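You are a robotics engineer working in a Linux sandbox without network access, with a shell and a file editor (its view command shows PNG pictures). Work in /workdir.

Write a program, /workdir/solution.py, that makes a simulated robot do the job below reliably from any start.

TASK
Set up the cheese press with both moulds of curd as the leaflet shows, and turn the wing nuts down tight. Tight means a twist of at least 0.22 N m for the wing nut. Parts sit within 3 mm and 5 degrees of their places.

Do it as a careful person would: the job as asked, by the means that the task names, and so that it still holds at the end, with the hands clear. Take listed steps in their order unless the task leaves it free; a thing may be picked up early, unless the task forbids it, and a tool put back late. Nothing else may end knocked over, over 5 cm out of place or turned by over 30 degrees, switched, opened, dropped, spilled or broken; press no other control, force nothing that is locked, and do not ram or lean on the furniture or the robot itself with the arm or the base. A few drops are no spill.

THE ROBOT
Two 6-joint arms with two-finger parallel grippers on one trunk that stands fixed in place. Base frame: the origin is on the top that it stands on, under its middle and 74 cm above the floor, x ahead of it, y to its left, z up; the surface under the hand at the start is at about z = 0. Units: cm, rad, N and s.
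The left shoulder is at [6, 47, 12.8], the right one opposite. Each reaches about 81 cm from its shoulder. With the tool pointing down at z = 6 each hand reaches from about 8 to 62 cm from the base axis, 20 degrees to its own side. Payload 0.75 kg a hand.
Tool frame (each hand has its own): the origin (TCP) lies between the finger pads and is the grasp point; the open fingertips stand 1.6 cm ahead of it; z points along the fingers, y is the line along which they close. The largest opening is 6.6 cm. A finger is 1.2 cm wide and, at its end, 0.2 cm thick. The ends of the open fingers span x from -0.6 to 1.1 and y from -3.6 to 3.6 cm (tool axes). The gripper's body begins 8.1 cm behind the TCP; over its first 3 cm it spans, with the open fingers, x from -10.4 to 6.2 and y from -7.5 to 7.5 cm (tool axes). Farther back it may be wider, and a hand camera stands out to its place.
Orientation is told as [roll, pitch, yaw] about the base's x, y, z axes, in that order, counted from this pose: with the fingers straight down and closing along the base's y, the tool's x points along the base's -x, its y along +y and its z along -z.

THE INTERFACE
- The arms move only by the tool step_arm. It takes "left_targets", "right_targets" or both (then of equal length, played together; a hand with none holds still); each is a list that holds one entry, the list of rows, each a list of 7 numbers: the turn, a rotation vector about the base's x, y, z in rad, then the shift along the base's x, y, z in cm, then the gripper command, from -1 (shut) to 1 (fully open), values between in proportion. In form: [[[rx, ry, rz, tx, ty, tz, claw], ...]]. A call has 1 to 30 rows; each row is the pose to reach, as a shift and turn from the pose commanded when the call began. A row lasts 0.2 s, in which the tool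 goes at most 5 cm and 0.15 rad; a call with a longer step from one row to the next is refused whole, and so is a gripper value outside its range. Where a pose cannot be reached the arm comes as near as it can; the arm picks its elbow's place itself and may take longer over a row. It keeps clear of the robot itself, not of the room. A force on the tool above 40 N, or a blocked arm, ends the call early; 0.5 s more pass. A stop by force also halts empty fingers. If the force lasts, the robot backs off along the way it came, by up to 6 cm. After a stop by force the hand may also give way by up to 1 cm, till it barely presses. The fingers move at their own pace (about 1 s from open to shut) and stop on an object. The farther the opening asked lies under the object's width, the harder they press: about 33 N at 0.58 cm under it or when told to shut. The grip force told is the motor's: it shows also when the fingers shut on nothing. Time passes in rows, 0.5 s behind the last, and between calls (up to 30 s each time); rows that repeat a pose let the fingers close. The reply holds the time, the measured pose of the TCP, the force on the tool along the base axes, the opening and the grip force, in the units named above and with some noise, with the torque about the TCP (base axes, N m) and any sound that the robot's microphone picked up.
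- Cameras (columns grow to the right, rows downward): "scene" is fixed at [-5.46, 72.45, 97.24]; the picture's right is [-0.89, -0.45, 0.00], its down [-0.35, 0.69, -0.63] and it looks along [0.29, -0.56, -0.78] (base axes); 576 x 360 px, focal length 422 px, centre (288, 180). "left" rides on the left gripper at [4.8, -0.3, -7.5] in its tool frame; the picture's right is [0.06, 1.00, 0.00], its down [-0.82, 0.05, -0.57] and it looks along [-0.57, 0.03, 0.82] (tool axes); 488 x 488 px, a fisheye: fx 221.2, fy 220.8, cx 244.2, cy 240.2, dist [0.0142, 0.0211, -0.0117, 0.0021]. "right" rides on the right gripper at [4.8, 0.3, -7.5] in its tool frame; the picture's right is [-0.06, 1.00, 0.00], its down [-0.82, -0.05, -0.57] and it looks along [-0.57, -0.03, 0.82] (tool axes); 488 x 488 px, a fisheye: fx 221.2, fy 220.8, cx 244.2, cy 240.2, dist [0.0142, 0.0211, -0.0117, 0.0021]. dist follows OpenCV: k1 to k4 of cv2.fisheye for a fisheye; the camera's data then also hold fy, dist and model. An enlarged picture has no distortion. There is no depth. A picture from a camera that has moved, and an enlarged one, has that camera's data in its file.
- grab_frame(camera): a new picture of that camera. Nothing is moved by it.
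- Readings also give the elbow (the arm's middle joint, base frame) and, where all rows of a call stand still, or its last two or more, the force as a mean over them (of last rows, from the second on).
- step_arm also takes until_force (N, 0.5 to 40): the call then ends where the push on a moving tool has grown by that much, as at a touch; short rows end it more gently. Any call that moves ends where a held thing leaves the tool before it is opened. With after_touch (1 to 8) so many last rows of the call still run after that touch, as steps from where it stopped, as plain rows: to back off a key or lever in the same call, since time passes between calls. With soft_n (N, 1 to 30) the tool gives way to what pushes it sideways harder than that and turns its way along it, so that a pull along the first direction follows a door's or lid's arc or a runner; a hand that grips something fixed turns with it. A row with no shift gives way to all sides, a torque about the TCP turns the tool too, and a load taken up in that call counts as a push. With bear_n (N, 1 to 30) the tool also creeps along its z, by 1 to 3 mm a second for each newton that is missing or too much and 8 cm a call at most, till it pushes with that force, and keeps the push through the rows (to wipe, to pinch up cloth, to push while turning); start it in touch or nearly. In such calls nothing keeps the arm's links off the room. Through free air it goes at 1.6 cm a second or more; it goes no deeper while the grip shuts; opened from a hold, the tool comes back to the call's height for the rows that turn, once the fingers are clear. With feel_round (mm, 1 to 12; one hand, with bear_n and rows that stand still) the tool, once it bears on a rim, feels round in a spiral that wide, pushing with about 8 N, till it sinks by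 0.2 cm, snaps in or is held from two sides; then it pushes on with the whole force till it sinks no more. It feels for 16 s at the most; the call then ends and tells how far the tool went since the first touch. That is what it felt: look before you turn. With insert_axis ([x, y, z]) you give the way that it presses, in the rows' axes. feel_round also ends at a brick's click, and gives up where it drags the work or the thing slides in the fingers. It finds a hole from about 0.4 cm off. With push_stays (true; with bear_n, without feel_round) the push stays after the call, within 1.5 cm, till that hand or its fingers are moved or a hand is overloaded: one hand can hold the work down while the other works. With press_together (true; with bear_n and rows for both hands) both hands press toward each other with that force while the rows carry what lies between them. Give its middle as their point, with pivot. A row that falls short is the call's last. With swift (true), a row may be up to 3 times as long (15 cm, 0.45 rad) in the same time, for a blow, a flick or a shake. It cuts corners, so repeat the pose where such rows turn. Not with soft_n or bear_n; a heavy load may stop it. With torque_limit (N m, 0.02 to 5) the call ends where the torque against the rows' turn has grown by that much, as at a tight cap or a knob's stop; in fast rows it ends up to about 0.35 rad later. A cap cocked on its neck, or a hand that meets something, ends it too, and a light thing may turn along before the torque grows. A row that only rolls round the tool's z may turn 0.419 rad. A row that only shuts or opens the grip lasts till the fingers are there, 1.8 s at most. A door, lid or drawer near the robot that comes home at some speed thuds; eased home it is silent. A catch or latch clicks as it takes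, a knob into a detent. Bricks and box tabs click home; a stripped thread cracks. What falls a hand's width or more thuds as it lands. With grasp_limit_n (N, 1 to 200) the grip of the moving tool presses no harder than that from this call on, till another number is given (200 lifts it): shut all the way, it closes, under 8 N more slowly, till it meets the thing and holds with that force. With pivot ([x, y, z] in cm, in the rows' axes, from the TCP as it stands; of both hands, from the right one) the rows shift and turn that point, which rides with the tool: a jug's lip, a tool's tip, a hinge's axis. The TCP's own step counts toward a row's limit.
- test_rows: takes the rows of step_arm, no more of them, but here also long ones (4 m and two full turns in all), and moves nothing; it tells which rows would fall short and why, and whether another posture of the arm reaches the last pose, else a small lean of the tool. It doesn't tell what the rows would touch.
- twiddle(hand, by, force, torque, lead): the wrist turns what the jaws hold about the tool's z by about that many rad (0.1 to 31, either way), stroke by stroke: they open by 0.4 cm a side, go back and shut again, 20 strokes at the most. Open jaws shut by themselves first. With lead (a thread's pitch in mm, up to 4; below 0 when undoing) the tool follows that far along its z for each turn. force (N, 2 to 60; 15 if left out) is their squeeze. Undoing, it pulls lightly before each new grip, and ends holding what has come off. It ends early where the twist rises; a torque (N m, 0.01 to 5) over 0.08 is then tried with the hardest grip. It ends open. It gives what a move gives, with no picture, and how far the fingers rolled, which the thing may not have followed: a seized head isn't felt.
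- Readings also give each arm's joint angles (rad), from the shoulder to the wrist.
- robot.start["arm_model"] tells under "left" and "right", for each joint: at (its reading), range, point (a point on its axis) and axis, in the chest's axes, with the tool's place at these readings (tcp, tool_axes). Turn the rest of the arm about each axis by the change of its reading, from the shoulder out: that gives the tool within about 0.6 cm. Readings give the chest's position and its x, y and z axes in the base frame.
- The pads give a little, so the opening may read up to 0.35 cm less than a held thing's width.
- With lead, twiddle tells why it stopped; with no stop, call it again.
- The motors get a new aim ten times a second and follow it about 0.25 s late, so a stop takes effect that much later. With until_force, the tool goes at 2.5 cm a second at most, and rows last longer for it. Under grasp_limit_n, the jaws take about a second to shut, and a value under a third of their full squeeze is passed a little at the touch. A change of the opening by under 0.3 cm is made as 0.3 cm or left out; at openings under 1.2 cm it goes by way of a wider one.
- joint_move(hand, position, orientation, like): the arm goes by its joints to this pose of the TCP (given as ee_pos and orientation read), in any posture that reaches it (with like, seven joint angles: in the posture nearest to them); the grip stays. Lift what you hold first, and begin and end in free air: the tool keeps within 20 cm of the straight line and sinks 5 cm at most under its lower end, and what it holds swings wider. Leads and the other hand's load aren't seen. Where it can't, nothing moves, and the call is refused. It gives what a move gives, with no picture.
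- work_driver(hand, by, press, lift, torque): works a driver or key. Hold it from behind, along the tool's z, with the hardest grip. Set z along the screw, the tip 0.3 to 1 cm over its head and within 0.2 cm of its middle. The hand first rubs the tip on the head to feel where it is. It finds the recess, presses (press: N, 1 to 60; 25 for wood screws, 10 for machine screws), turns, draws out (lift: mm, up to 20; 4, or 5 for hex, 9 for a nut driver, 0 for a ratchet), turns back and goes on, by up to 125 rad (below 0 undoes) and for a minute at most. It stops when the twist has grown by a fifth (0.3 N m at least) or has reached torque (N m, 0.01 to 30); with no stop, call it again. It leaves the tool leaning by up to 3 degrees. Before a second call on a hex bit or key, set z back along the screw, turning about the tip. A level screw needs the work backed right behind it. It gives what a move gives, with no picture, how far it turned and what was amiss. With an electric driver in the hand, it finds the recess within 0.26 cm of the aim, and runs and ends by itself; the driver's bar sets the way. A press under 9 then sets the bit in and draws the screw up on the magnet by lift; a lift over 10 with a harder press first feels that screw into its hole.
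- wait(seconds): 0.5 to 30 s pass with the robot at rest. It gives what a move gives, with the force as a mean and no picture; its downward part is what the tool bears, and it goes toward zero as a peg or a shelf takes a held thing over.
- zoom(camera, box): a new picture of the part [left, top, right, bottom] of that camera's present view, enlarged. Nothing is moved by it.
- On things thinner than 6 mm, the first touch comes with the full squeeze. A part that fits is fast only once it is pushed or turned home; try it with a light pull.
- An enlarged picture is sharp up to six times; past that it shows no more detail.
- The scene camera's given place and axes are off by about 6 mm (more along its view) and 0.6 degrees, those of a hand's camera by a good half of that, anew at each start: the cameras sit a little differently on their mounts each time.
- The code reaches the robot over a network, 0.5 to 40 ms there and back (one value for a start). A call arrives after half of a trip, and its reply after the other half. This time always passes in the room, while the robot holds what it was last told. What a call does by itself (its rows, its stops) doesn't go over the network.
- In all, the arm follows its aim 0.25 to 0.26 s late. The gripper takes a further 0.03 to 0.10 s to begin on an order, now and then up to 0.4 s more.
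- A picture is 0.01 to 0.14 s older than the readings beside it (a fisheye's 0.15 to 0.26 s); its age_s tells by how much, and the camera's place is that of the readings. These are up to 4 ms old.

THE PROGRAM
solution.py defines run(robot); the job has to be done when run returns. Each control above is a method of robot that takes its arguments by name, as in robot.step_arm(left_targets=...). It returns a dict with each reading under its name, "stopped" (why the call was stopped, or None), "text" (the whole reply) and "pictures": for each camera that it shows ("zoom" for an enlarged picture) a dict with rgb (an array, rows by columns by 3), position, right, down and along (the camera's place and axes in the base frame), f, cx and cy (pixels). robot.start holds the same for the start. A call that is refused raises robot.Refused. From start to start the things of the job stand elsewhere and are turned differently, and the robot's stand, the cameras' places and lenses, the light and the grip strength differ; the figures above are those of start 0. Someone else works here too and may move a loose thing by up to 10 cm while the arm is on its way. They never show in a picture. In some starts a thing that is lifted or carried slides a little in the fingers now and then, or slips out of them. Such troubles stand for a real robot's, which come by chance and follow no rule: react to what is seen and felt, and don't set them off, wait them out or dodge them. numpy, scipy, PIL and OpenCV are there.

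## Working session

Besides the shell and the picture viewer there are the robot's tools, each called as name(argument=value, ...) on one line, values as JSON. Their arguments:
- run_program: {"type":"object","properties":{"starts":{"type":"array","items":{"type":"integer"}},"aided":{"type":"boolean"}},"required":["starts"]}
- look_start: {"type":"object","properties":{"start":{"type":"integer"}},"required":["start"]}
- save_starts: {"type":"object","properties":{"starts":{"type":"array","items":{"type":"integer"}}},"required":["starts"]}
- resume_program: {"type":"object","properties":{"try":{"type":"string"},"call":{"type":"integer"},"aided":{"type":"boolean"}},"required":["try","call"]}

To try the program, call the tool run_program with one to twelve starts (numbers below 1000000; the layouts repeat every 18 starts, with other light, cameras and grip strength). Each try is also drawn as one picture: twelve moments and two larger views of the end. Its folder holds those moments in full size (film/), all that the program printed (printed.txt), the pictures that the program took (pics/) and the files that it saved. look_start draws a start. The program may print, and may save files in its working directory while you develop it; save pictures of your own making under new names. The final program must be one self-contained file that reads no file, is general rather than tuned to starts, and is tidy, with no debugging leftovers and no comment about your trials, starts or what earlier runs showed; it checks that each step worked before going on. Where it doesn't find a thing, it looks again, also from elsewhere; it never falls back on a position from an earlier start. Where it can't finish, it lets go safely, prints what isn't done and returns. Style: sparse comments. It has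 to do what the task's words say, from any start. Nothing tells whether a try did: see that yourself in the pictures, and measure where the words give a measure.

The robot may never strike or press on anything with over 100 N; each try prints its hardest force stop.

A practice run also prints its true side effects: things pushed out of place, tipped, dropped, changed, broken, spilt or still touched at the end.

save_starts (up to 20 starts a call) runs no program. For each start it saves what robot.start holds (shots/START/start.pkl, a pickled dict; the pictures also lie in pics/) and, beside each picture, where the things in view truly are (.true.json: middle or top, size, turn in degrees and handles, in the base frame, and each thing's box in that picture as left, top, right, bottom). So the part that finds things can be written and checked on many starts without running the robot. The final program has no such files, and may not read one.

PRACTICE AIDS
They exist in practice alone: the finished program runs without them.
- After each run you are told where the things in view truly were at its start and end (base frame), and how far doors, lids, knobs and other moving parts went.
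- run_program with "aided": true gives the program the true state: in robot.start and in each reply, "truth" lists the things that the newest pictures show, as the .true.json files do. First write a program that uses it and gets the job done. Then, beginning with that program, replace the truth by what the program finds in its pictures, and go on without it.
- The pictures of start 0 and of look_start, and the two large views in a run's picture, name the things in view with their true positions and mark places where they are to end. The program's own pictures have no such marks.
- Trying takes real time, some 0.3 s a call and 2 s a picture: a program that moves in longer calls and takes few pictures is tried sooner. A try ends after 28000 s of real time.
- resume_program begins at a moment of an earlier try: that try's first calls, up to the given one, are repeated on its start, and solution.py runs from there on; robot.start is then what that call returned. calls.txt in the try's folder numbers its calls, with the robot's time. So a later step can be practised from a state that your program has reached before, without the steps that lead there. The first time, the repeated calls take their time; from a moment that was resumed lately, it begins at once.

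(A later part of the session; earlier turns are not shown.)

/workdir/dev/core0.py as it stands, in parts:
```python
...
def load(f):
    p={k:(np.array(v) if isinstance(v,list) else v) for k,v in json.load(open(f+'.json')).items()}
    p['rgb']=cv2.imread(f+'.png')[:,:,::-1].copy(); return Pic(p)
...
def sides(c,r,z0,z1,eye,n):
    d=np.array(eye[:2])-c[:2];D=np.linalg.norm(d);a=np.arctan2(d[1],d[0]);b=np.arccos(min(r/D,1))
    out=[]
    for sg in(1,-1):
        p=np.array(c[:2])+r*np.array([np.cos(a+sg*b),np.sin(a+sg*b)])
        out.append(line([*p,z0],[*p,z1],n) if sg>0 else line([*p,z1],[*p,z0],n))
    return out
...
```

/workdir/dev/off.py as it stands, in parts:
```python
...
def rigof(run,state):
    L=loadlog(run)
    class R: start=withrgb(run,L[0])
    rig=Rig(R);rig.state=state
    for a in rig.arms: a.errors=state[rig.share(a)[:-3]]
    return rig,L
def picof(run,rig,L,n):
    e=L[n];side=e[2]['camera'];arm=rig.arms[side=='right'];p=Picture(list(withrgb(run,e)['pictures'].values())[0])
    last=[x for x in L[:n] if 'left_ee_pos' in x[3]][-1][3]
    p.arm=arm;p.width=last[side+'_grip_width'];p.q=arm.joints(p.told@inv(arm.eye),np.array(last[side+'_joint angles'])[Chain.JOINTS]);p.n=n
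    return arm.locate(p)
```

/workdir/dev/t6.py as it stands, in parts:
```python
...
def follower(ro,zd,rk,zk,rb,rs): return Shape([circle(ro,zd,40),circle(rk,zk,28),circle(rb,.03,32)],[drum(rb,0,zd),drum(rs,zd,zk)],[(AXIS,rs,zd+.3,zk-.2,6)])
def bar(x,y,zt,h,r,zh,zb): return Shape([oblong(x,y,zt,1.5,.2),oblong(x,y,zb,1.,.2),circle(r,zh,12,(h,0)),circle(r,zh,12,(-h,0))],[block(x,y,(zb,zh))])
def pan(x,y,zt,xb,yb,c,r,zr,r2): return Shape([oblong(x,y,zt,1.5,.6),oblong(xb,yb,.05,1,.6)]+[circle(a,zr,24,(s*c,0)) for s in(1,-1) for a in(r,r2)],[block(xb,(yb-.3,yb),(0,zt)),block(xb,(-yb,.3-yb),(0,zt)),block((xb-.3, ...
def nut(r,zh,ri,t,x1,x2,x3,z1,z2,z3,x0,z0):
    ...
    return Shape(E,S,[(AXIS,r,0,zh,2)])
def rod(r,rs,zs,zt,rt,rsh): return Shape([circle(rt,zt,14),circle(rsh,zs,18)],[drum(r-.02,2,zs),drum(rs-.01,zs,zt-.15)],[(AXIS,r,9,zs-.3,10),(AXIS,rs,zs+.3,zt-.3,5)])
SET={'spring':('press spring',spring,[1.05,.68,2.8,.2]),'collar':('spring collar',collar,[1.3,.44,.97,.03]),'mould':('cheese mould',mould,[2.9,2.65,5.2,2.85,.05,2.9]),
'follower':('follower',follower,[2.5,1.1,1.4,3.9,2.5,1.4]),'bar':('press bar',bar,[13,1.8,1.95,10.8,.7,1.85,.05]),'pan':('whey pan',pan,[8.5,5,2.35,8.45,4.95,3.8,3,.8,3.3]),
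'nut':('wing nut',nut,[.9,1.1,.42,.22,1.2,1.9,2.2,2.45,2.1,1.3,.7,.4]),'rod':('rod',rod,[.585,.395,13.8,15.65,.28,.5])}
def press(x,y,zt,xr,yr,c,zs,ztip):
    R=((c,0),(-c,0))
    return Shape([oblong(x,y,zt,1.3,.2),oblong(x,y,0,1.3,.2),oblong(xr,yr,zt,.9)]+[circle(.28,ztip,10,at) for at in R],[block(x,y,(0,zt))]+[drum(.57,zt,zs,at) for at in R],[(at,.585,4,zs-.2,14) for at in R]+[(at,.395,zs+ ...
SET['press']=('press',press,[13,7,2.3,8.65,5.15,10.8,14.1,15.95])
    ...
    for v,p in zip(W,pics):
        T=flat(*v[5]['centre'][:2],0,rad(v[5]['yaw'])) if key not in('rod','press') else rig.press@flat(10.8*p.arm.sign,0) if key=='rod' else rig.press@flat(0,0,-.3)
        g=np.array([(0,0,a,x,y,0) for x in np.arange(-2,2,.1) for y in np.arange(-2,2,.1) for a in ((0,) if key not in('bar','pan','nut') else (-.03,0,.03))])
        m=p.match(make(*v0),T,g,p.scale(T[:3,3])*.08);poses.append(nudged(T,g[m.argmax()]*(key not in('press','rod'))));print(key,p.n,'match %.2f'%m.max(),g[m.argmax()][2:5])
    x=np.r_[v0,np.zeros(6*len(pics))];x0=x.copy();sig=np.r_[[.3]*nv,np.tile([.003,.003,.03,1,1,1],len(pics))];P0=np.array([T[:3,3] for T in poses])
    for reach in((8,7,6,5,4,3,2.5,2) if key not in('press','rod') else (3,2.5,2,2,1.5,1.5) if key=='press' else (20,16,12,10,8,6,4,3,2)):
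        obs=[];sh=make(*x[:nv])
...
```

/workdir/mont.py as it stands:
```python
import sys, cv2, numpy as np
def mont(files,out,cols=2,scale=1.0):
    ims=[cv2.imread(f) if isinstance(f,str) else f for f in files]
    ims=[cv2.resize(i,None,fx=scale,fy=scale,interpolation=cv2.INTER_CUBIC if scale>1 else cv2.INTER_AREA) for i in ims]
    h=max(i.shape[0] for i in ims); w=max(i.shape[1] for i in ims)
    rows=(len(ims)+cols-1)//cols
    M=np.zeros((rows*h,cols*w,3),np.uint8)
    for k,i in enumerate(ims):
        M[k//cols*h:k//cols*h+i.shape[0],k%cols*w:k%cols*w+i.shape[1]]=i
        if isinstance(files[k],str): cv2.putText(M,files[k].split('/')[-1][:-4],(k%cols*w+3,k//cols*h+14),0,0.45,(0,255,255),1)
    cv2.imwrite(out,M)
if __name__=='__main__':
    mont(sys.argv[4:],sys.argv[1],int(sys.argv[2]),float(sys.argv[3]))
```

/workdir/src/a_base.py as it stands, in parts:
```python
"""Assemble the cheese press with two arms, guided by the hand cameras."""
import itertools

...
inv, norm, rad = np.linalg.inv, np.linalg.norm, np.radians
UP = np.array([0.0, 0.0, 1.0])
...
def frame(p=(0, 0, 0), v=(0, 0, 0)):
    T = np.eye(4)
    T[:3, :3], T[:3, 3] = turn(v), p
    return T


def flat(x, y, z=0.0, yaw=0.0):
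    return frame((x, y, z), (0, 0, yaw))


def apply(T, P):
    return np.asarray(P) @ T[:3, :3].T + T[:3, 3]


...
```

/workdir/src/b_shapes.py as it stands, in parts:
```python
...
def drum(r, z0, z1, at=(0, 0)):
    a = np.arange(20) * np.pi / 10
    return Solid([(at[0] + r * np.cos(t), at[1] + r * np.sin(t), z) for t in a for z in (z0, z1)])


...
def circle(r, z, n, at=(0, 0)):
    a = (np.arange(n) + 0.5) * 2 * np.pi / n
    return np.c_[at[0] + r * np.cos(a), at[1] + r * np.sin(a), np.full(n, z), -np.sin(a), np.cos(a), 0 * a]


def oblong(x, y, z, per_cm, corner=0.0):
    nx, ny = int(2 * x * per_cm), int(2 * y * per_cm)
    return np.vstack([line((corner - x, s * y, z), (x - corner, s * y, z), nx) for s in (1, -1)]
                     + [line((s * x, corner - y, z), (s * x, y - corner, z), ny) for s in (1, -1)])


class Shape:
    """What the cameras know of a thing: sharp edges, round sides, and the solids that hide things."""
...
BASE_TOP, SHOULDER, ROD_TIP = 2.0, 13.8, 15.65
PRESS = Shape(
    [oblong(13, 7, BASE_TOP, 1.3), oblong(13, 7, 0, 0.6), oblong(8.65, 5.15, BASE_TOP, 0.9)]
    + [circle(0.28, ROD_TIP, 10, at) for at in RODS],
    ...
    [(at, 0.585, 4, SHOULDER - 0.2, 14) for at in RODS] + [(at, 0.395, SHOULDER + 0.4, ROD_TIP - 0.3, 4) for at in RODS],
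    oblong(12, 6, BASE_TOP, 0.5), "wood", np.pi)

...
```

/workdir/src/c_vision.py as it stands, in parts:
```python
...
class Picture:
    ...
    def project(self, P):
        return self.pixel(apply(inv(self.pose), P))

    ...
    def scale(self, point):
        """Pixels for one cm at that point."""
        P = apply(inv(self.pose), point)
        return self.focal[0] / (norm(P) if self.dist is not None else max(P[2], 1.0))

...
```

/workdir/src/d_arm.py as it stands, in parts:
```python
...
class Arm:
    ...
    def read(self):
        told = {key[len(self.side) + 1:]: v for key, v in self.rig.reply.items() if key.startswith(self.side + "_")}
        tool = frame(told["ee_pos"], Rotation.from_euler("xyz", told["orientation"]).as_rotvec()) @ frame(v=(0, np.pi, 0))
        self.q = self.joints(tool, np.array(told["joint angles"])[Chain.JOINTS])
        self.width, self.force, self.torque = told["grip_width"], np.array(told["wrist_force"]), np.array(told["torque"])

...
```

View /workdir/tmp/a.png

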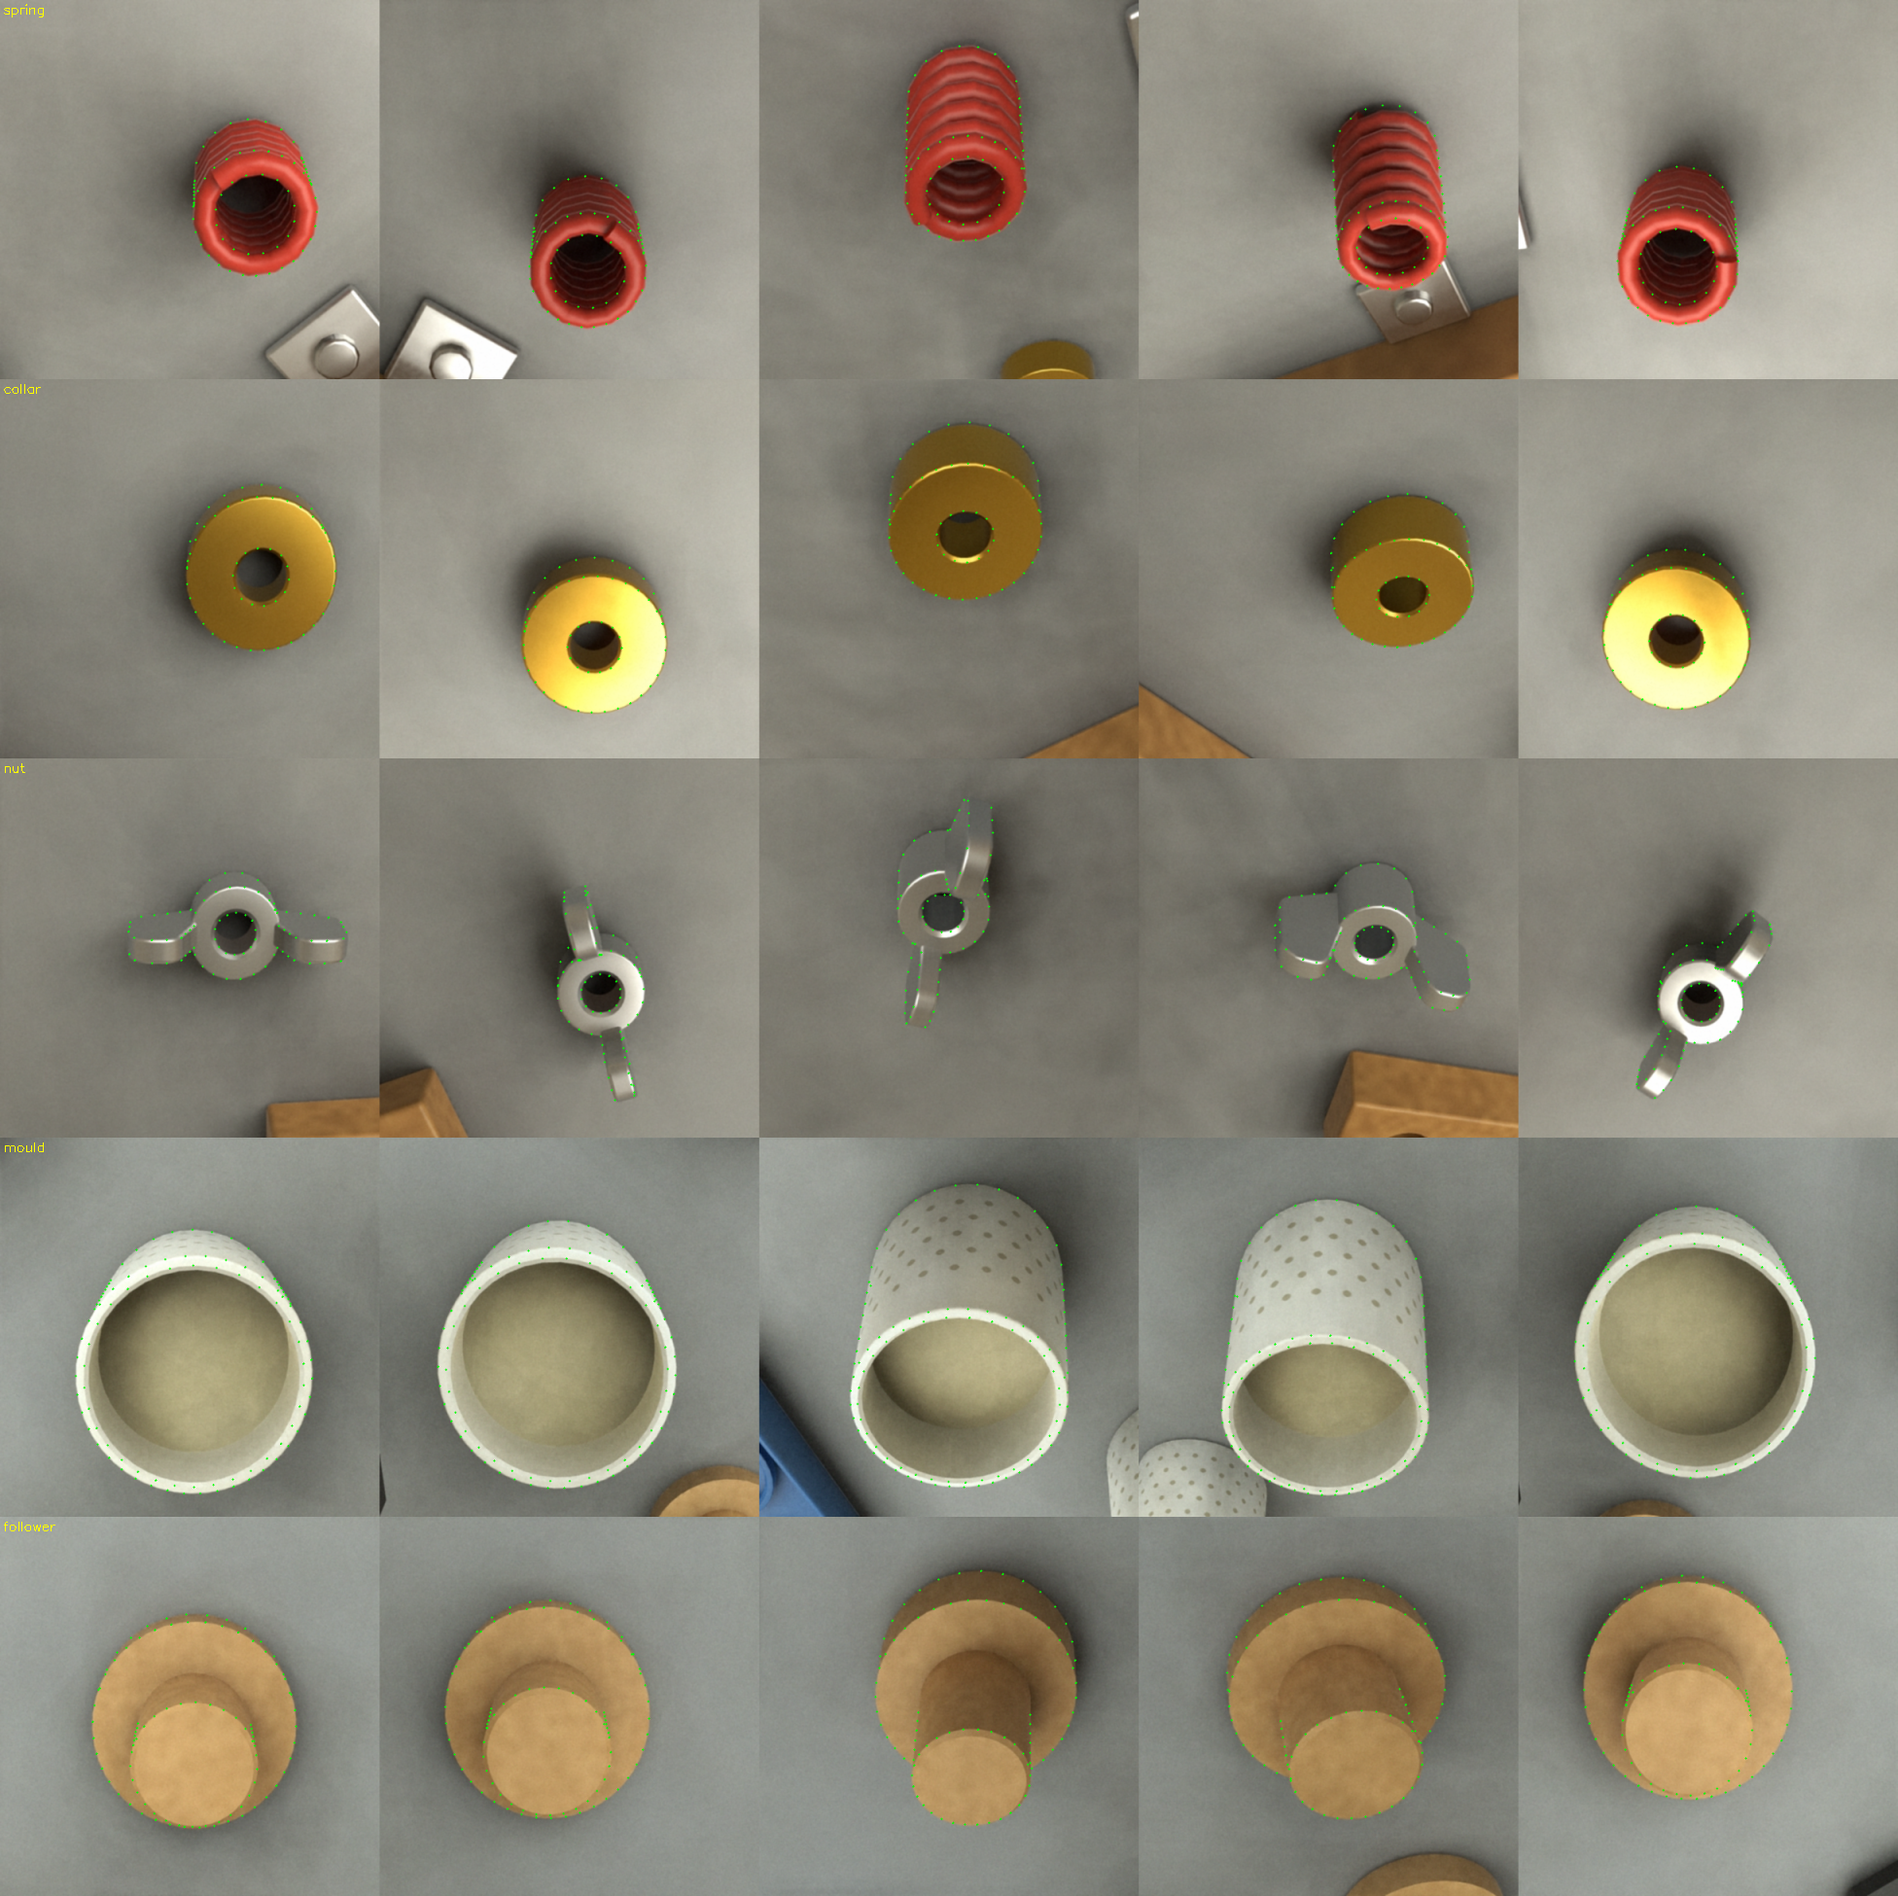

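```bash
cd /workdir && sed -i 's/nx, ny = int(2 \* x \* per_cm), int(2 \* y \* per_cm)/nx, ny = (int(2 * round(half + 0.1) * per_cm) for half in (x, y))/' src/b_shapes.py && python3 dev/t6.py bar pan press rod| grep -v match && python3 mont.py tmp/b.png 1 .8 tmp/{bar,pan,rod}.png
```

```text
Traceback (most recent call last):
  File "/workdir/dev/t6.py", line 49, in <module>
    r=least_squares(f,x,loss='soft_l1',x_scale=sig,max_nfev=6,diff_step=None);x=r.x
  File "/workdir/dev/t6.py", line 45, in f
    R.append(((p.project(apply(nudged(poses[k],x[nv+6*k:nv+6*k+6]),sh.outline(eye)[ok,:3]))-u)*n).sum(1)*w/(.35*reach))
                                                                   ~~~~~~~~~~~~~~~^^^^^^^
IndexError: boolean index did not match indexed array along axis 0; size of axis is 184 but size of corresponding boolean axis is 174
```

```bash
cd /workdir && python3 - <<'E'
s=open('src/b_shapes.py').read()
s=s.replace("""def oblong(x, y, z, per_cm, corner=0.0):
    nx, ny = (int(2 * round(half + 0.1) * per_cm) for half in (x, y))
""","""def oblong(x, y, z, nx, ny, corner=0.2):
""")
s=s.replace("[oblong(13, 7, BASE_TOP, 1.3), oblong(13, 7, 0, 0.6), oblong(8.65, 5.15, BASE_TOP, 0.9)]","[oblong(13, 7, BASE_TOP, 32, 18), oblong(13, 7, 0, 16, 8), oblong(8.65, 5.15, BASE_TOP, 16, 9)]").replace("oblong(12, 6, BASE_TOP, 0.5)","oblong(12, 6, BASE_TOP, 12, 6)")
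open('src/b_shapes.py','w').write(s)
s=open('dev/t6.py').read()
s=s.replace("oblong(x,y,zt,1.5,.2),oblong(x,y,zb,1.,.2)","oblong(x,y,zt,36,6,.2),oblong(x,y,zb,24,4,.2)").replace("oblong(x,y,zt,1.5,.6),oblong(xb,yb,.05,1,.6)","oblong(x,y,zt,24,14,.6),oblong(xb,yb,.05,16,10,.6)").replace("oblong(x,y,zt,1.3,.2),oblong(x,y,0,1.3,.2),oblong(xr,yr,zt,.9)","oblong(x,y,zt,32,18),oblong(x,y,0,32,18),oblong(xr,yr,zt,16,9)")
open('dev/t6.py','w').write(s)
E
python3 dev/t6.py bar pan press rod| grep -v match && python3 mont.py tmp/b.png 1 .8 tmp/{bar,pan,rod}.png
```

```text
bar [12.898, 1.771, 1.83, 10.744, 0.657, 1.723, 0.01] med 0.19158526464917475
[[ 40.19 -33.26  -0.24]
 [ 40.24 -33.28  -0.2 ]
 [ 40.26 -33.29  -0.21]
 [ 40.19 -33.22  -0.23]
 [ 40.26 -33.3   -0.23]]
pan [8.39, 4.877, 3.352, 8.175, 4.765, 3.989, 3.236, 1.546, 3.253] med 0.3176569113204573
[[13.25 19.75 -1.72]
 [13.27 19.55 -1.68]
 [13.21 19.57 -1.65]
 [13.21 19.58 -1.7 ]
 [13.18 19.56 -1.62]]
press [12.98, 6.999, 2.364, 8.677, 5.175, 10.801, 14.095, 16.11] med 0.17676786237288467
[[25.14 -5.13 -0.4 ]
 [25.08 -5.28 -0.4 ]
 [25.13 -5.3  -0.37]
 [25.05 -5.36 -0.4 ]
 [25.11 -5.33 -0.4 ]
 [25.14 -5.19 -0.37]
 [25.07 -5.22 -0.39]
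 [25.05 -5.31 -0.4 ]
 [25.13 -5.24 -0.4 ]
 [25.11 -5.22 -0.41]
 [25.11 -5.27 -0.39]
 [25.09 -5.2  -0.37]
 [25.13 -5.51 -0.41]
 [25.12 -5.31 -0.39]]
rod [0.613, 0.408, 13.91, 15.536, 0.308, 0.514] med 0.10023765046880208
[[ 25.07 -15.99   0.  ]
 [ 25.18 -16.08   0.01]
 [ 25.03 -15.94  -0.01]
 [ 24.91 -16.01   0.01]
 [ 25.3    5.42  -0.01]
 [ 25.31   5.51   0.  ]
 [ 25.24   5.43  -0.  ]
 [ 25.18   5.5   -0.  ]]
```

View /workdir/tmp/b.png

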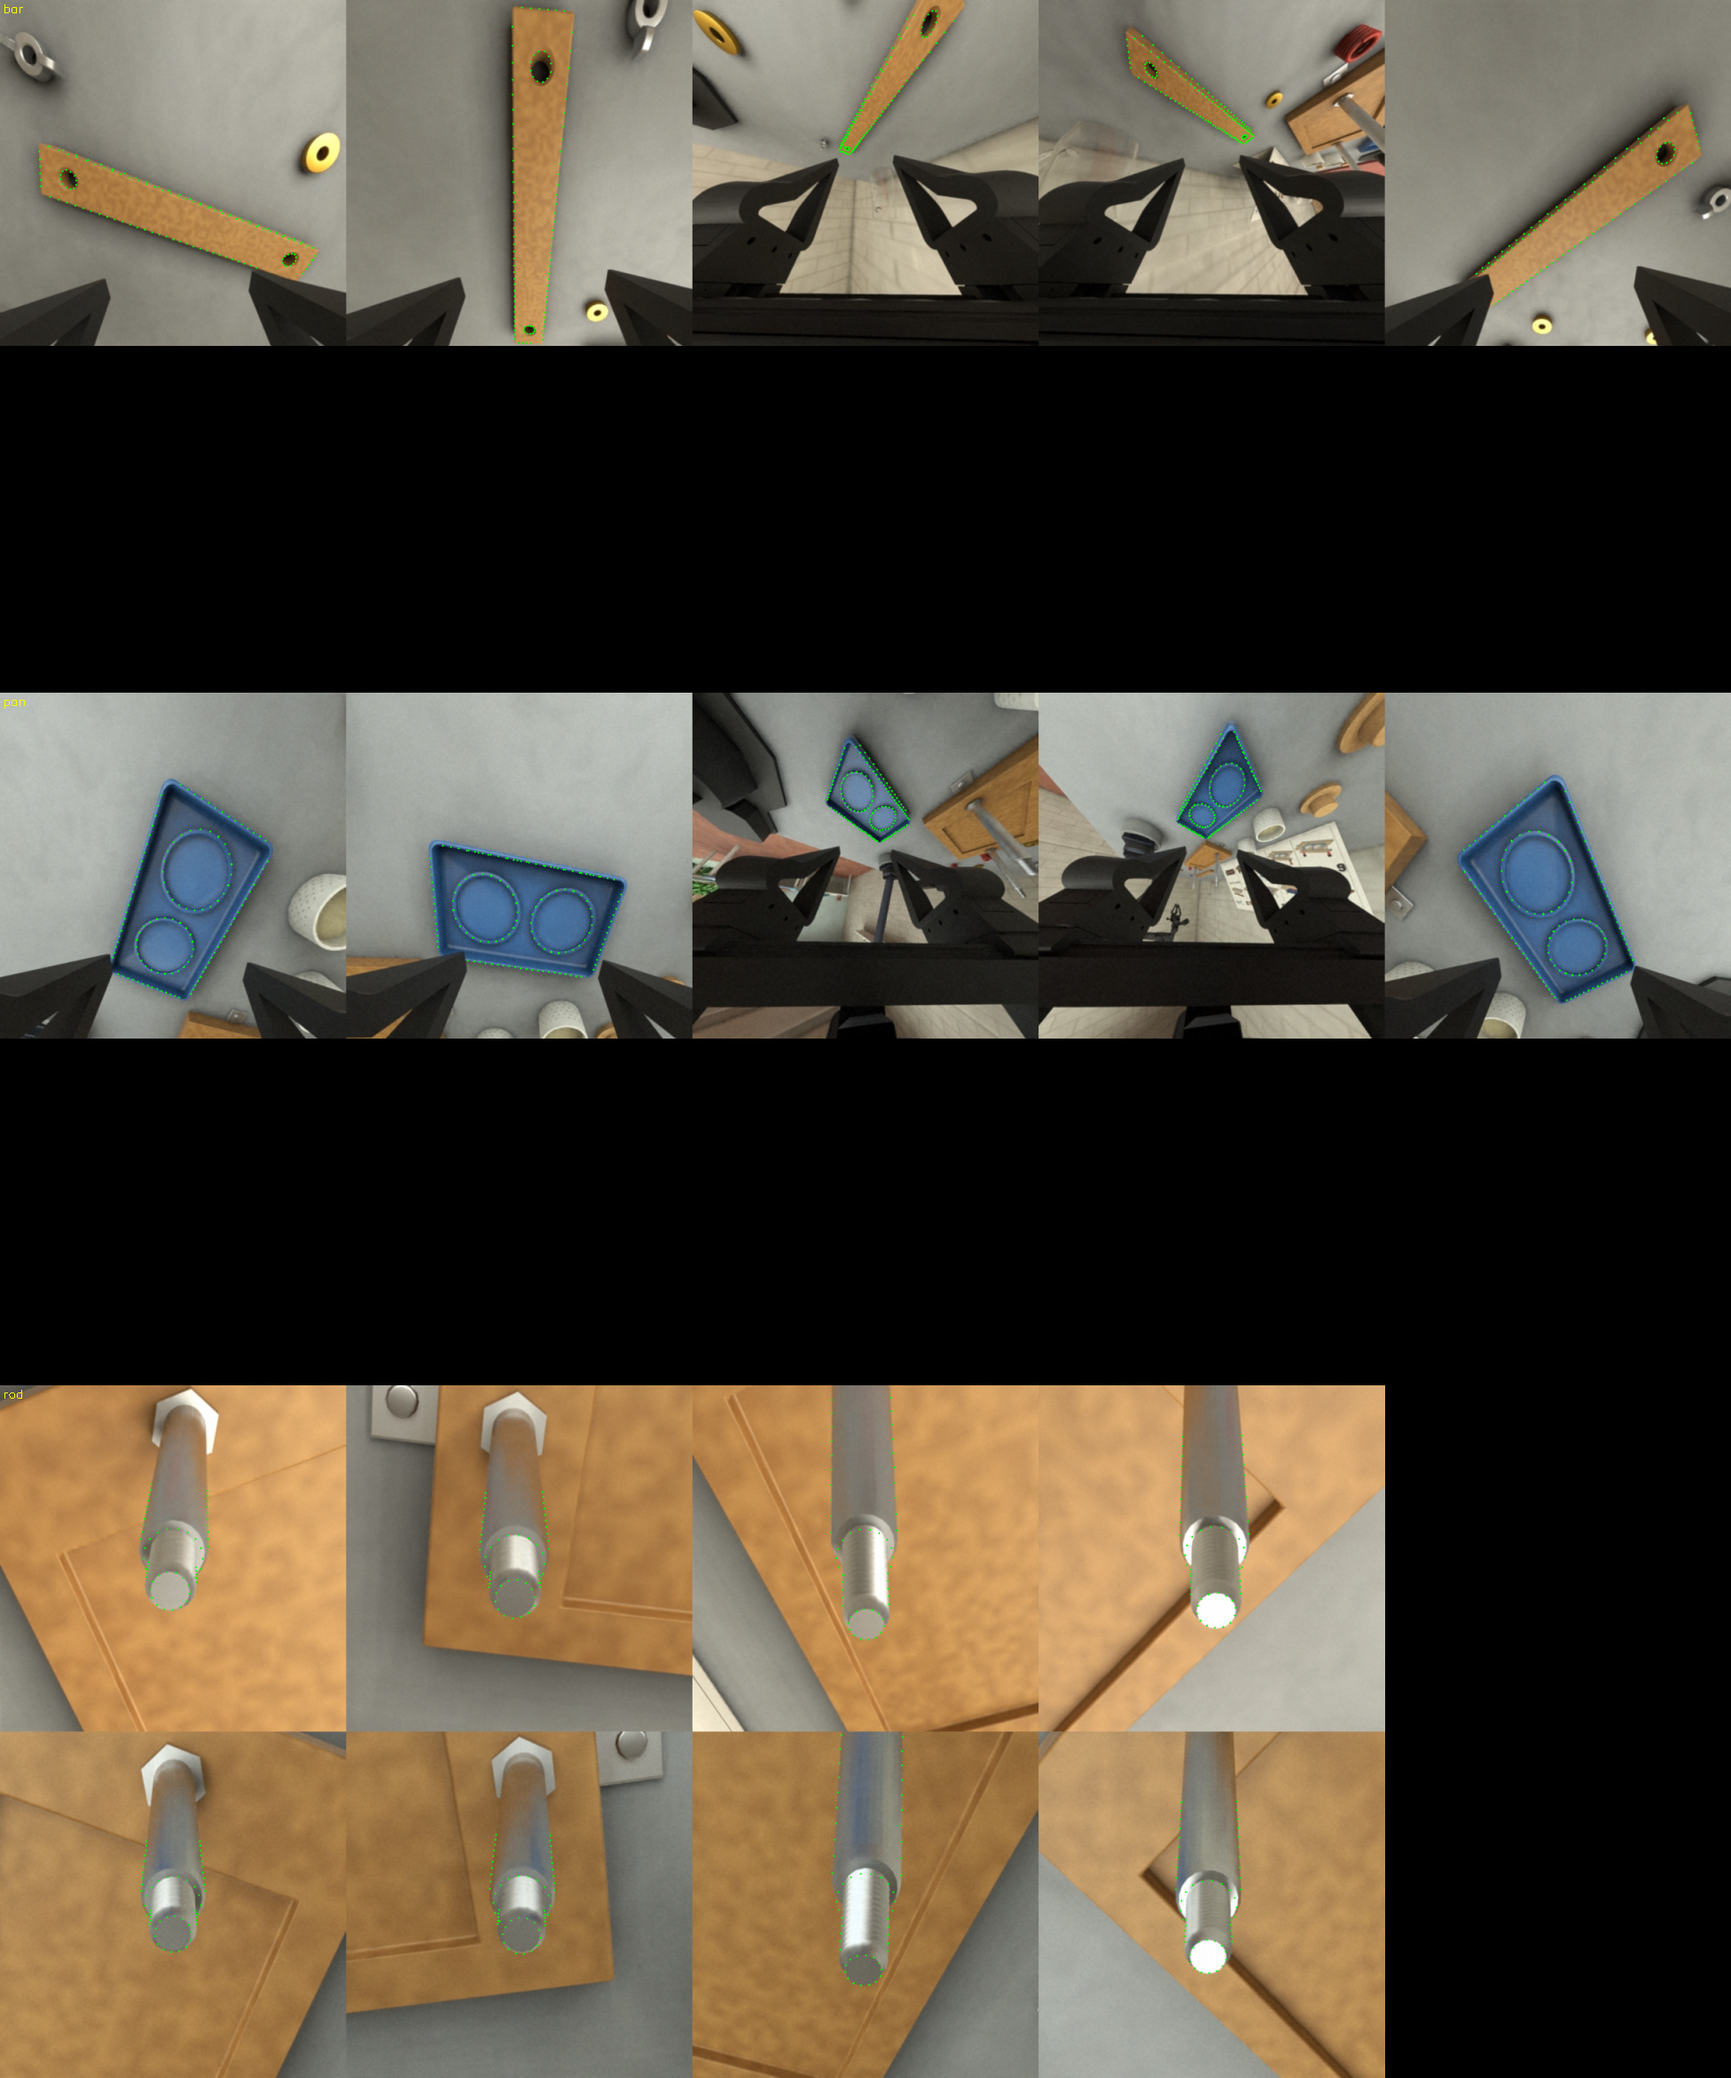

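```bash
cd /workdir && python3 - <<'E'
s=open('dev/t6.py').read()
s=s.replace("T=flat(*v[5]['centre'][:2],0,rad(v[5]['yaw']))","T=flat(*v[5]['centre'][:2],-.36,rad(v[5]['yaw']))")
s=s.replace("np.tile([.003,.003,.03,1,1,1],len(pics))","np.tile([.003,.003,.03,1,1,.05],len(pics))")
s=s.replace("[8.5,5,2.35,8.45,4.95,3.8,3,.8,3.3]","[8.5,5,2.3,8.5,5,4,3.03,.7,3.33]").replace("(8,7,6,5,4,3,2.5,2) if","((8,7,6,5,4,3,2.5,2) if key!='pan' else (2.5,2,2,1.5,1.5)) if")
s=s.replace("def rod(r,rs,zs,zt,rt,rsh): return Shape([circle(rt,zt,14),circle(rsh,zs,18)]","def rod(r,rs,zs,zt,rt,zc): return Shape([circle(rt,zt,14),circle(r,zs,18),circle(rs,zc,16)]").replace("[.585,.395,13.8,15.65,.28,.5]","[.6,.4,13.7,15.6,.28,15.47]").replace("drum(rs-.01,zs,zt-.15)","drum(rs-.01,zs,zc),drum(rt,zs,zt)")
s=s.replace("rig.press@flat(10.8*p.arm.sign,0) if key=='rod'","flat(*{1:(25.27,5.47),-1:(25.06,-16)}[p.arm.sign]) if key=='rod'").replace("(20,16,12,10,8,6,4,3,2)","(10,8,6,4,3,2,2)").replace("g[m.argmax()]*(key not in('press','rod'))","g[m.argmax()]*(key not in('press',))").replace("g=np.array([(0,0,a,x,y,0) for x in np.arange(-2,2,.1) for y in np.arange(-2,2,.1)","k_=.1 if key=='rod' else 1;g=np.array([(0,0,a,x*k_,y*k_,0) for x in np.arange(-2,2,.1) for y in np.arange(-2,2,.1)").replace("p.scale(T[:3,3])*.08","p.scale(T[:3,3])*.05")
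open('dev/t6.py','w').write(s)
E
python3 dev/t6.py pan rod bar spring collar nut mould follower| grep -v match | grep med; python3 - <<'E'
import cv2,sys;sys.path.insert(0,'/workdir')
from mont import mont
p=cv2.imread('/workdir/tmp/pan.png');r=cv2.imread('/workdir/tmp/rod.png')
ims=[cv2.resize(p[130:470,560:900],(680,680),interpolation=cv2.INTER_CUBIC),cv2.resize(p[90:450,80:440],(680,680),interpolation=cv2.INTER_CUBIC)]
ims+=[cv2.resize(r[y+150:y+400,x+120:x+370],(680,680),interpolation=cv2.INTER_CUBIC) for x,y in((0,0),(976,0),(0,488),(1464,488))]
mont(ims,'/workdir/tmp/b.png',3,.9)
E
```

```text
pan [8.545, 4.978, 2.014, 8.531, 5.016, 3.918, 3.049, 0.605, 3.349] med 0.37627352528015573
rod [0.6, 0.397, 14.006, 15.74, 0.302, 15.517] med 0.1317753527756235
bar [12.903, 1.772, 1.955, 10.748, 0.657, 1.85, 0.134] med 0.18967373829530432
spring [1.072, 0.684, 2.641, 0.292] med 0.42644160372002465
collar [1.28, 0.436, 0.95, -0.059] med 0.3331112740265218
nut [0.936, 1.259, 0.428, 0.217, 1.185, 1.914, 2.179, 2.472, 2.138, 0.9, 0.798, 0.268] med 0.3850477655449472
mould [2.908, 2.601, 5.058, 2.927, 0.018, 2.932] med 0.36307533415987986
follower [2.534, 1.118, 1.411, 3.834, 2.535, 1.406] med 0.1372353115045342
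```

View /workdir/tmp/b.png

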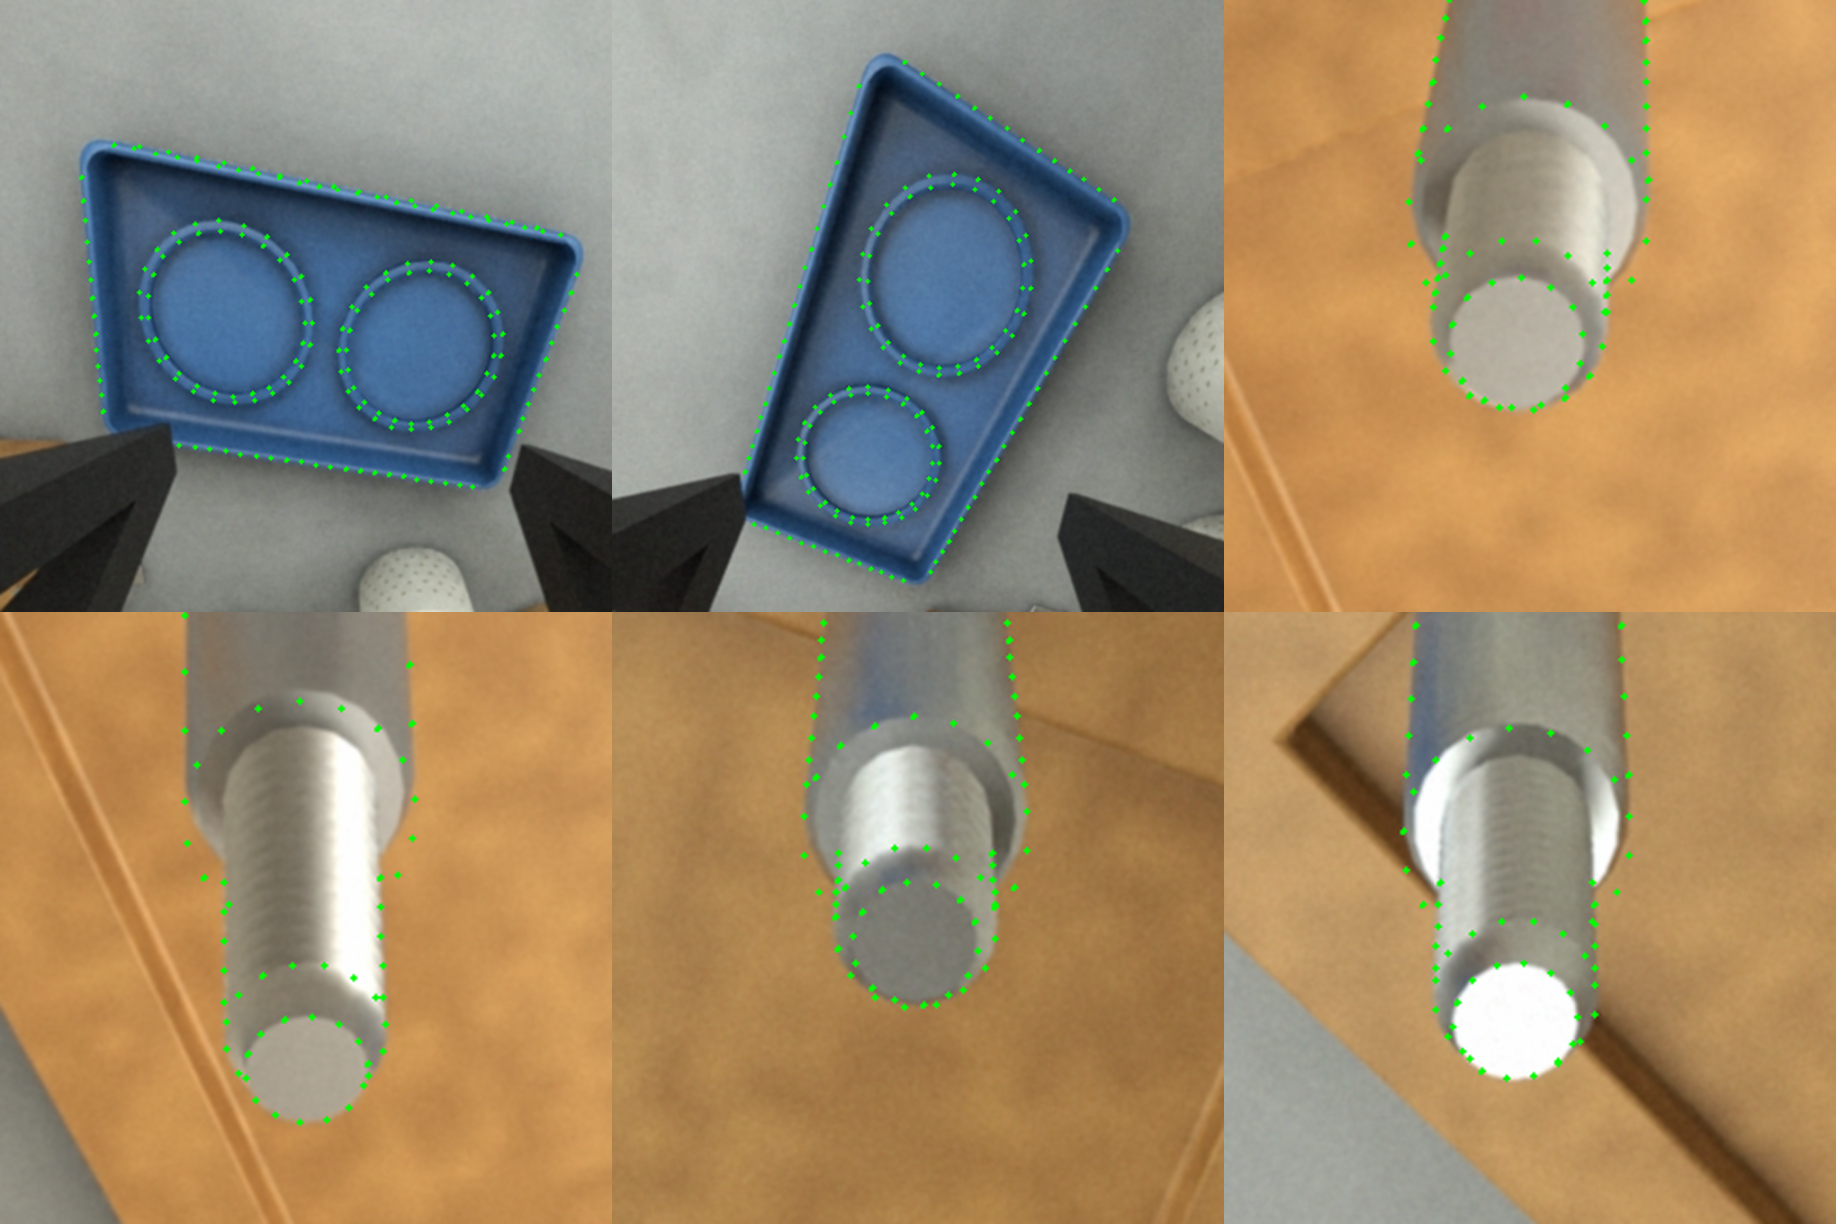

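```bash
cd /workdir && cat > src/b_shapes.py <<'E'


# ---------------------------------------------------------------- shapes

class Solid:
    """A convex body."""

    def __init__(self, corners):
        self.corners = np.array(corners, float)
        self.planes = np.unique(ConvexHull(self.corners).equations.round(5), axis=0)

    def outside(self, P):
        """About how far each point lies outside."""
        return (P @ self.planes[:, :3].T + self.planes[:, 3]).max(-1)

    def hides(self, eye, P, grow):
        a = self.planes[:, :3] @ eye + self.planes[:, 3] - grow
        b = P @ self.planes[:, :3].T + self.planes[:, 3] - grow
        t = a / np.where(np.abs(a - b) < 1e-9, 1e-9, a - b)
        enter = np.where(b < a, t, 0).max(1).clip(0)
        leave = np.where(b < a, 1, t).min(1).clip(None, 1)
        return enter < leave

    def shell(self, pitch=0.8):
        """Points spread over the surface."""
        low, high = self.corners.min(0), self.corners.max(0)
        P = grid(*(np.linspace(a, b, int((b - a) / pitch) + 2) for a, b in zip(low, high)))
        for _ in range(3):
            out = P @ self.planes[:, :3].T + self.planes[:, 3]
            P = P - out.max(1).clip(0)[:, None] * self.planes[out.argmax(1), :3]
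        return P[self.outside(P) > -0.3]


def grid(*ranges):
    return np.stack(np.meshgrid(*ranges, indexing="ij"), -1).reshape(-1, len(ranges)).astype(float)


def block(x, y, z):
    """A box; a single number stands for a span to both sides."""
    return Solid(grid(*((-s, s) if np.isscalar(s) else s for s in (x, y, z))))


def drum(r, z0, z1, at=(0, 0), top=None):
    a = np.arange(20) * np.pi / 10
    return Solid([(at[0] + s * np.cos(t), at[1] + s * np.sin(t), z) for t in a for s, z in ((r, z0), (top or r, z1))])


def line(a, b, n):
    """Points on an edge, each with the edge's direction."""
    a, b = np.array(a, float), np.array(b, float)
    t = (np.arange(n)[:, None] + 0.75) / (n + 0.5)
    return np.c_[a + t * (b - a), np.tile((b - a) / norm(b - a), (n, 1))]


def circle(r, z, n, at=(0, 0)):
    a = (np.arange(n) + 0.5) * 2 * np.pi / n
    return np.c_[at[0] + r * np.cos(a), at[1] + r * np.sin(a), np.full(n, z), -np.sin(a), np.cos(a), 0 * a]


def oblong(x, y, z, nx, ny, corner=0.2):
    return np.vstack([line((corner - x, s * y, z), (x - corner, s * y, z), nx) for s in (1, -1)]
                     + [line((s * x, corner - y, z), (s * x, y - corner, z), ny) for s in (1, -1)])


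class Shape:
    """What is known of a thing: sharp edges, round sides, solid bulk, points that show its colour."""

    def __init__(self, name, edges, solids, sides=(), skin=None, colour=None, period=None):
        self.name, self.edges, self.solids, self.sides = name, np.vstack(edges), solids, sides
        self.skin = None if skin is None else skin[:, :3]
        self.colour, self.period = colour, period
        self.shell = np.vstack([s.shell() for s in solids] or [self.edges[:, :3]])
        self.radius, self.height = norm(self.shell[:, :2], axis=1).max(), self.shell[:, 2].max()
        self.middle = UP * self.height / 2

    def outline(self, eye):
        """The edge points that can be seen from eye, in the thing's own frame."""
        parts = [self.edges]
        for at, r, z0, z1, n in self.sides:
            d = eye[:2] - at
            if norm(d) > r * 1.2:
                for a in np.arctan2(d[1], d[0]) + np.arccos(r / norm(d)) * np.array([1, -1]):
                    x, y = at[0] + r * np.cos(a), at[1] + r * np.sin(a)
                    parts.append(line((x, y, z0), (x, y, z1), n))
        E = np.vstack(parts)
        for solid in self.solids:
            E = E[~solid.hides(eye, E[:, :3], -0.025)]
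        return E


AXIS = (0.0, 0.0)
RODS, RINGS = ((10.8, 0.0), (-10.8, 0.0)), ((3.9, 0.0), (-3.9, 0.0))
BASE_TOP, SHOULDER, ROD_TIP = 2.38, 14.3, 16.12

PRESS = Shape(
    "press",
    [oblong(13, 7, BASE_TOP, 32, 18), oblong(13, 7, 0, 16, 8), oblong(8.68, 5.18, BASE_TOP, 16, 9)]
    + [circle(0.3, ROD_TIP, 12, at) for at in RODS] + [circle(0.4, ROD_TIP - 0.23, 8, at) for at in RODS],
    [block(13, 7, (0, BASE_TOP))] + [drum(0.59, BASE_TOP, SHOULDER, at) for at in RODS]
    + [drum(0.39, SHOULDER, ROD_TIP - 0.23, at) for at in RODS]
    + [drum(0.39, ROD_TIP - 0.23, ROD_TIP, at, 0.3) for at in RODS],
    [(at, 0.6, 4.5, SHOULDER - 0.3, 14) for at in RODS] + [(at, 0.4, SHOULDER + 0.4, ROD_TIP - 0.3, 4) for at in RODS],
    oblong(12, 6, BASE_TOP, 12, 6), "wood", np.pi)

PAN = Shape(
    "whey pan",
    [oblong(8.5, 4.98, 2.28, 24, 14, 0.6), oblong(8.2, 4.7, 2.33, 12, 7, 0.6), oblong(8.48, 4.98, 0.05, 14, 8, 0.6)]
    + [circle(r, 0.65, 14, at) for at in RINGS for r in (3.05, 3.35)],
    [block(8.48, (s * 4.72, s * 4.96), (0, 2.3)) for s in (1, -1)]
    + [block((s * 8.22, s * 8.48), 4.96, (0, 2.3)) for s in (1, -1)] + [block(8.48, 4.96, (0, 0.3))],
    (), oblong(6.5, 2, 0.3, 8, 3), "blue", np.pi)

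MOULD = Shape(
    "mould", [circle(2.89, 5.13, 40), circle(2.6, 5.13, 28), circle(2.9, 0.08, 32)], [drum(2.88, 0.05, 5.13)],
    [(AXIS, 2.9, 0.5, 4.7, 8)], circle(0.9, 5.13, 10), "curd")

FOLLOWER = Shape(
    "follower", [circle(2.5, 1.12, 40), circle(1.39, 3.87, 28), circle(2.5, 0.03, 32)],
    [drum(2.5, 0, 1.12), drum(1.39, 1.12, 3.87)], [(AXIS, 1.39, 1.5, 3.6, 6)],
    np.vstack([circle(0.8, 3.87, 8), circle(2, 1.12, 12)]), "wood")

BAR = Shape(
    "bar", [oblong(12.98, 1.79, 1.96, 36, 7), oblong(12.98, 1.79, 0.05, 20, 4)] + [circle(0.68, 1.94, 12, at) for at in RODS],
    [block(12.98, 1.79, (0, 1.96))], (), oblong(9, 0.9, 1.96, 10, 1), "wood", np.pi)

SPRING = Shape(
    "spring", [circle(1.07, 2.66, 28), circle(0.685, 2.66, 16), circle(1.07, 0.3, 20)], [drum(1.07, 0.3, 2.66)],
    [(AXIS, 1.07, 0.5, 2.45, 8)], circle(0.87, 2.66, 12), "red")

COLLAR = Shape(
    "collar", [circle(1.275, 0.97, 32), circle(0.46, 0.97, 14), circle(1.275, 0.02, 24)], [drum(1.275, 0, 0.97)],
    [(AXIS, 1.275, 0, 0.97, 2)], circle(0.87, 0.97, 12), "brass")

WING = ((0.79, 1.24), (1.17, 2.45), (1.9, 2.45), (2.16, 2.12), (2.16, 0.9), (0.92, 0.27))
NUT = Shape(
    "wing nut",
    [circle(0.92, 1.24, 22), circle(0.425, 1.24, 16), circle(0.92, 0.03, 14)]
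    + [line((s * a[0], y, a[1]), (s * b[0], y, b[1]), n) for s in (1, -1) for y in (0.215, -0.215)
       for a, b, n in zip(WING, WING[1:], (3, 3, 1, 2, 2))],
    [drum(0.92, 0, 1.24)] + [Solid([(s * x, y, z) for x, z in WING for y in (0.215, -0.215)]) for s in (1, -1)],
    [(AXIS, 0.92, 0, 1.24, 2)], circle(0.68, 1.24, 10), "grey", np.pi)

FINGERTIP = 1.66
RAIL = block((-2.5, 3), 7.5, (-11.5, -8))
HAND = [RAIL, block((3, 6.2), 3, (-11.5, -8)), block((-10.4, -2.5), 3, (-15, -8)), drum(4.5, -24, -11.5)]


@functools.lru_cache(64)
def fingers(width):
    """The two fingers in the tool's frame."""
    sections = ((FINGERTIP, -0.25, 0.85, 0.2), (-1, -0.68, 1.4, 1.25), (-4.5, -1.3, 2.2, 3.6), (-8, -1.9, 2.2, 3.9))
    return [Solid([(x, side * (width / 2 + y), z) for z, *xs, thick in sections for x in xs for y in (0, thick)])
            for side in (1, -1)]


def finger_outline(width):
    y, edges = width / 2, []
    for s in (1, -1):
        edges += [line((0.82, s * y, FINGERTIP), (-0.2, s * y, FINGERTIP), 10),
                  line((-0.2, s * y, FINGERTIP), (-0.78, s * y, -2), 16),
                  line((0.82, s * (y + 0.07), FINGERTIP), (1.37, s * (y + 1.19), -1), 12)]
    return Shape("fingers", edges, [])
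E
sed -i 's/^import itertools/import functools\nimport itertools/' src/a_base.py
cat > dev/t7.py <<'E'
exec(open('/workdir/dev/off.py').read())
run='006_start7';st,V=pickle.load(open('/workdir/runs/006_start7/views.pkl','rb'));rig,L=rigof(run,st)
ims=[]
for v in V:
    if v[0]!='hand': continue
    p=picof(run,rig,L,v[1]);im=np.clip((p.rgb/255)**.5*255,0,255).astype(np.uint8)[:,:,::-1].copy();im=cv2.resize(im,None,fx=1.3,fy=1.3,interpolation=cv2.INTER_CUBIC)
    for so,c in zip(HAND[:3]+fingers(6.6),((0,255,0),(0,255,255),(255,0,255),(255,255,0),(255,255,0))):
        u=p.project(apply(v[5],so.corners))*1.3;cv2.polylines(im,[cv2.convexHull(u.astype(np.int32))],True,c,1)
    ims.append(im)
mont(ims,'/workdir/tmp/b.png',3)
E
python3 dev/t7.py
```

```text
(no output)
```

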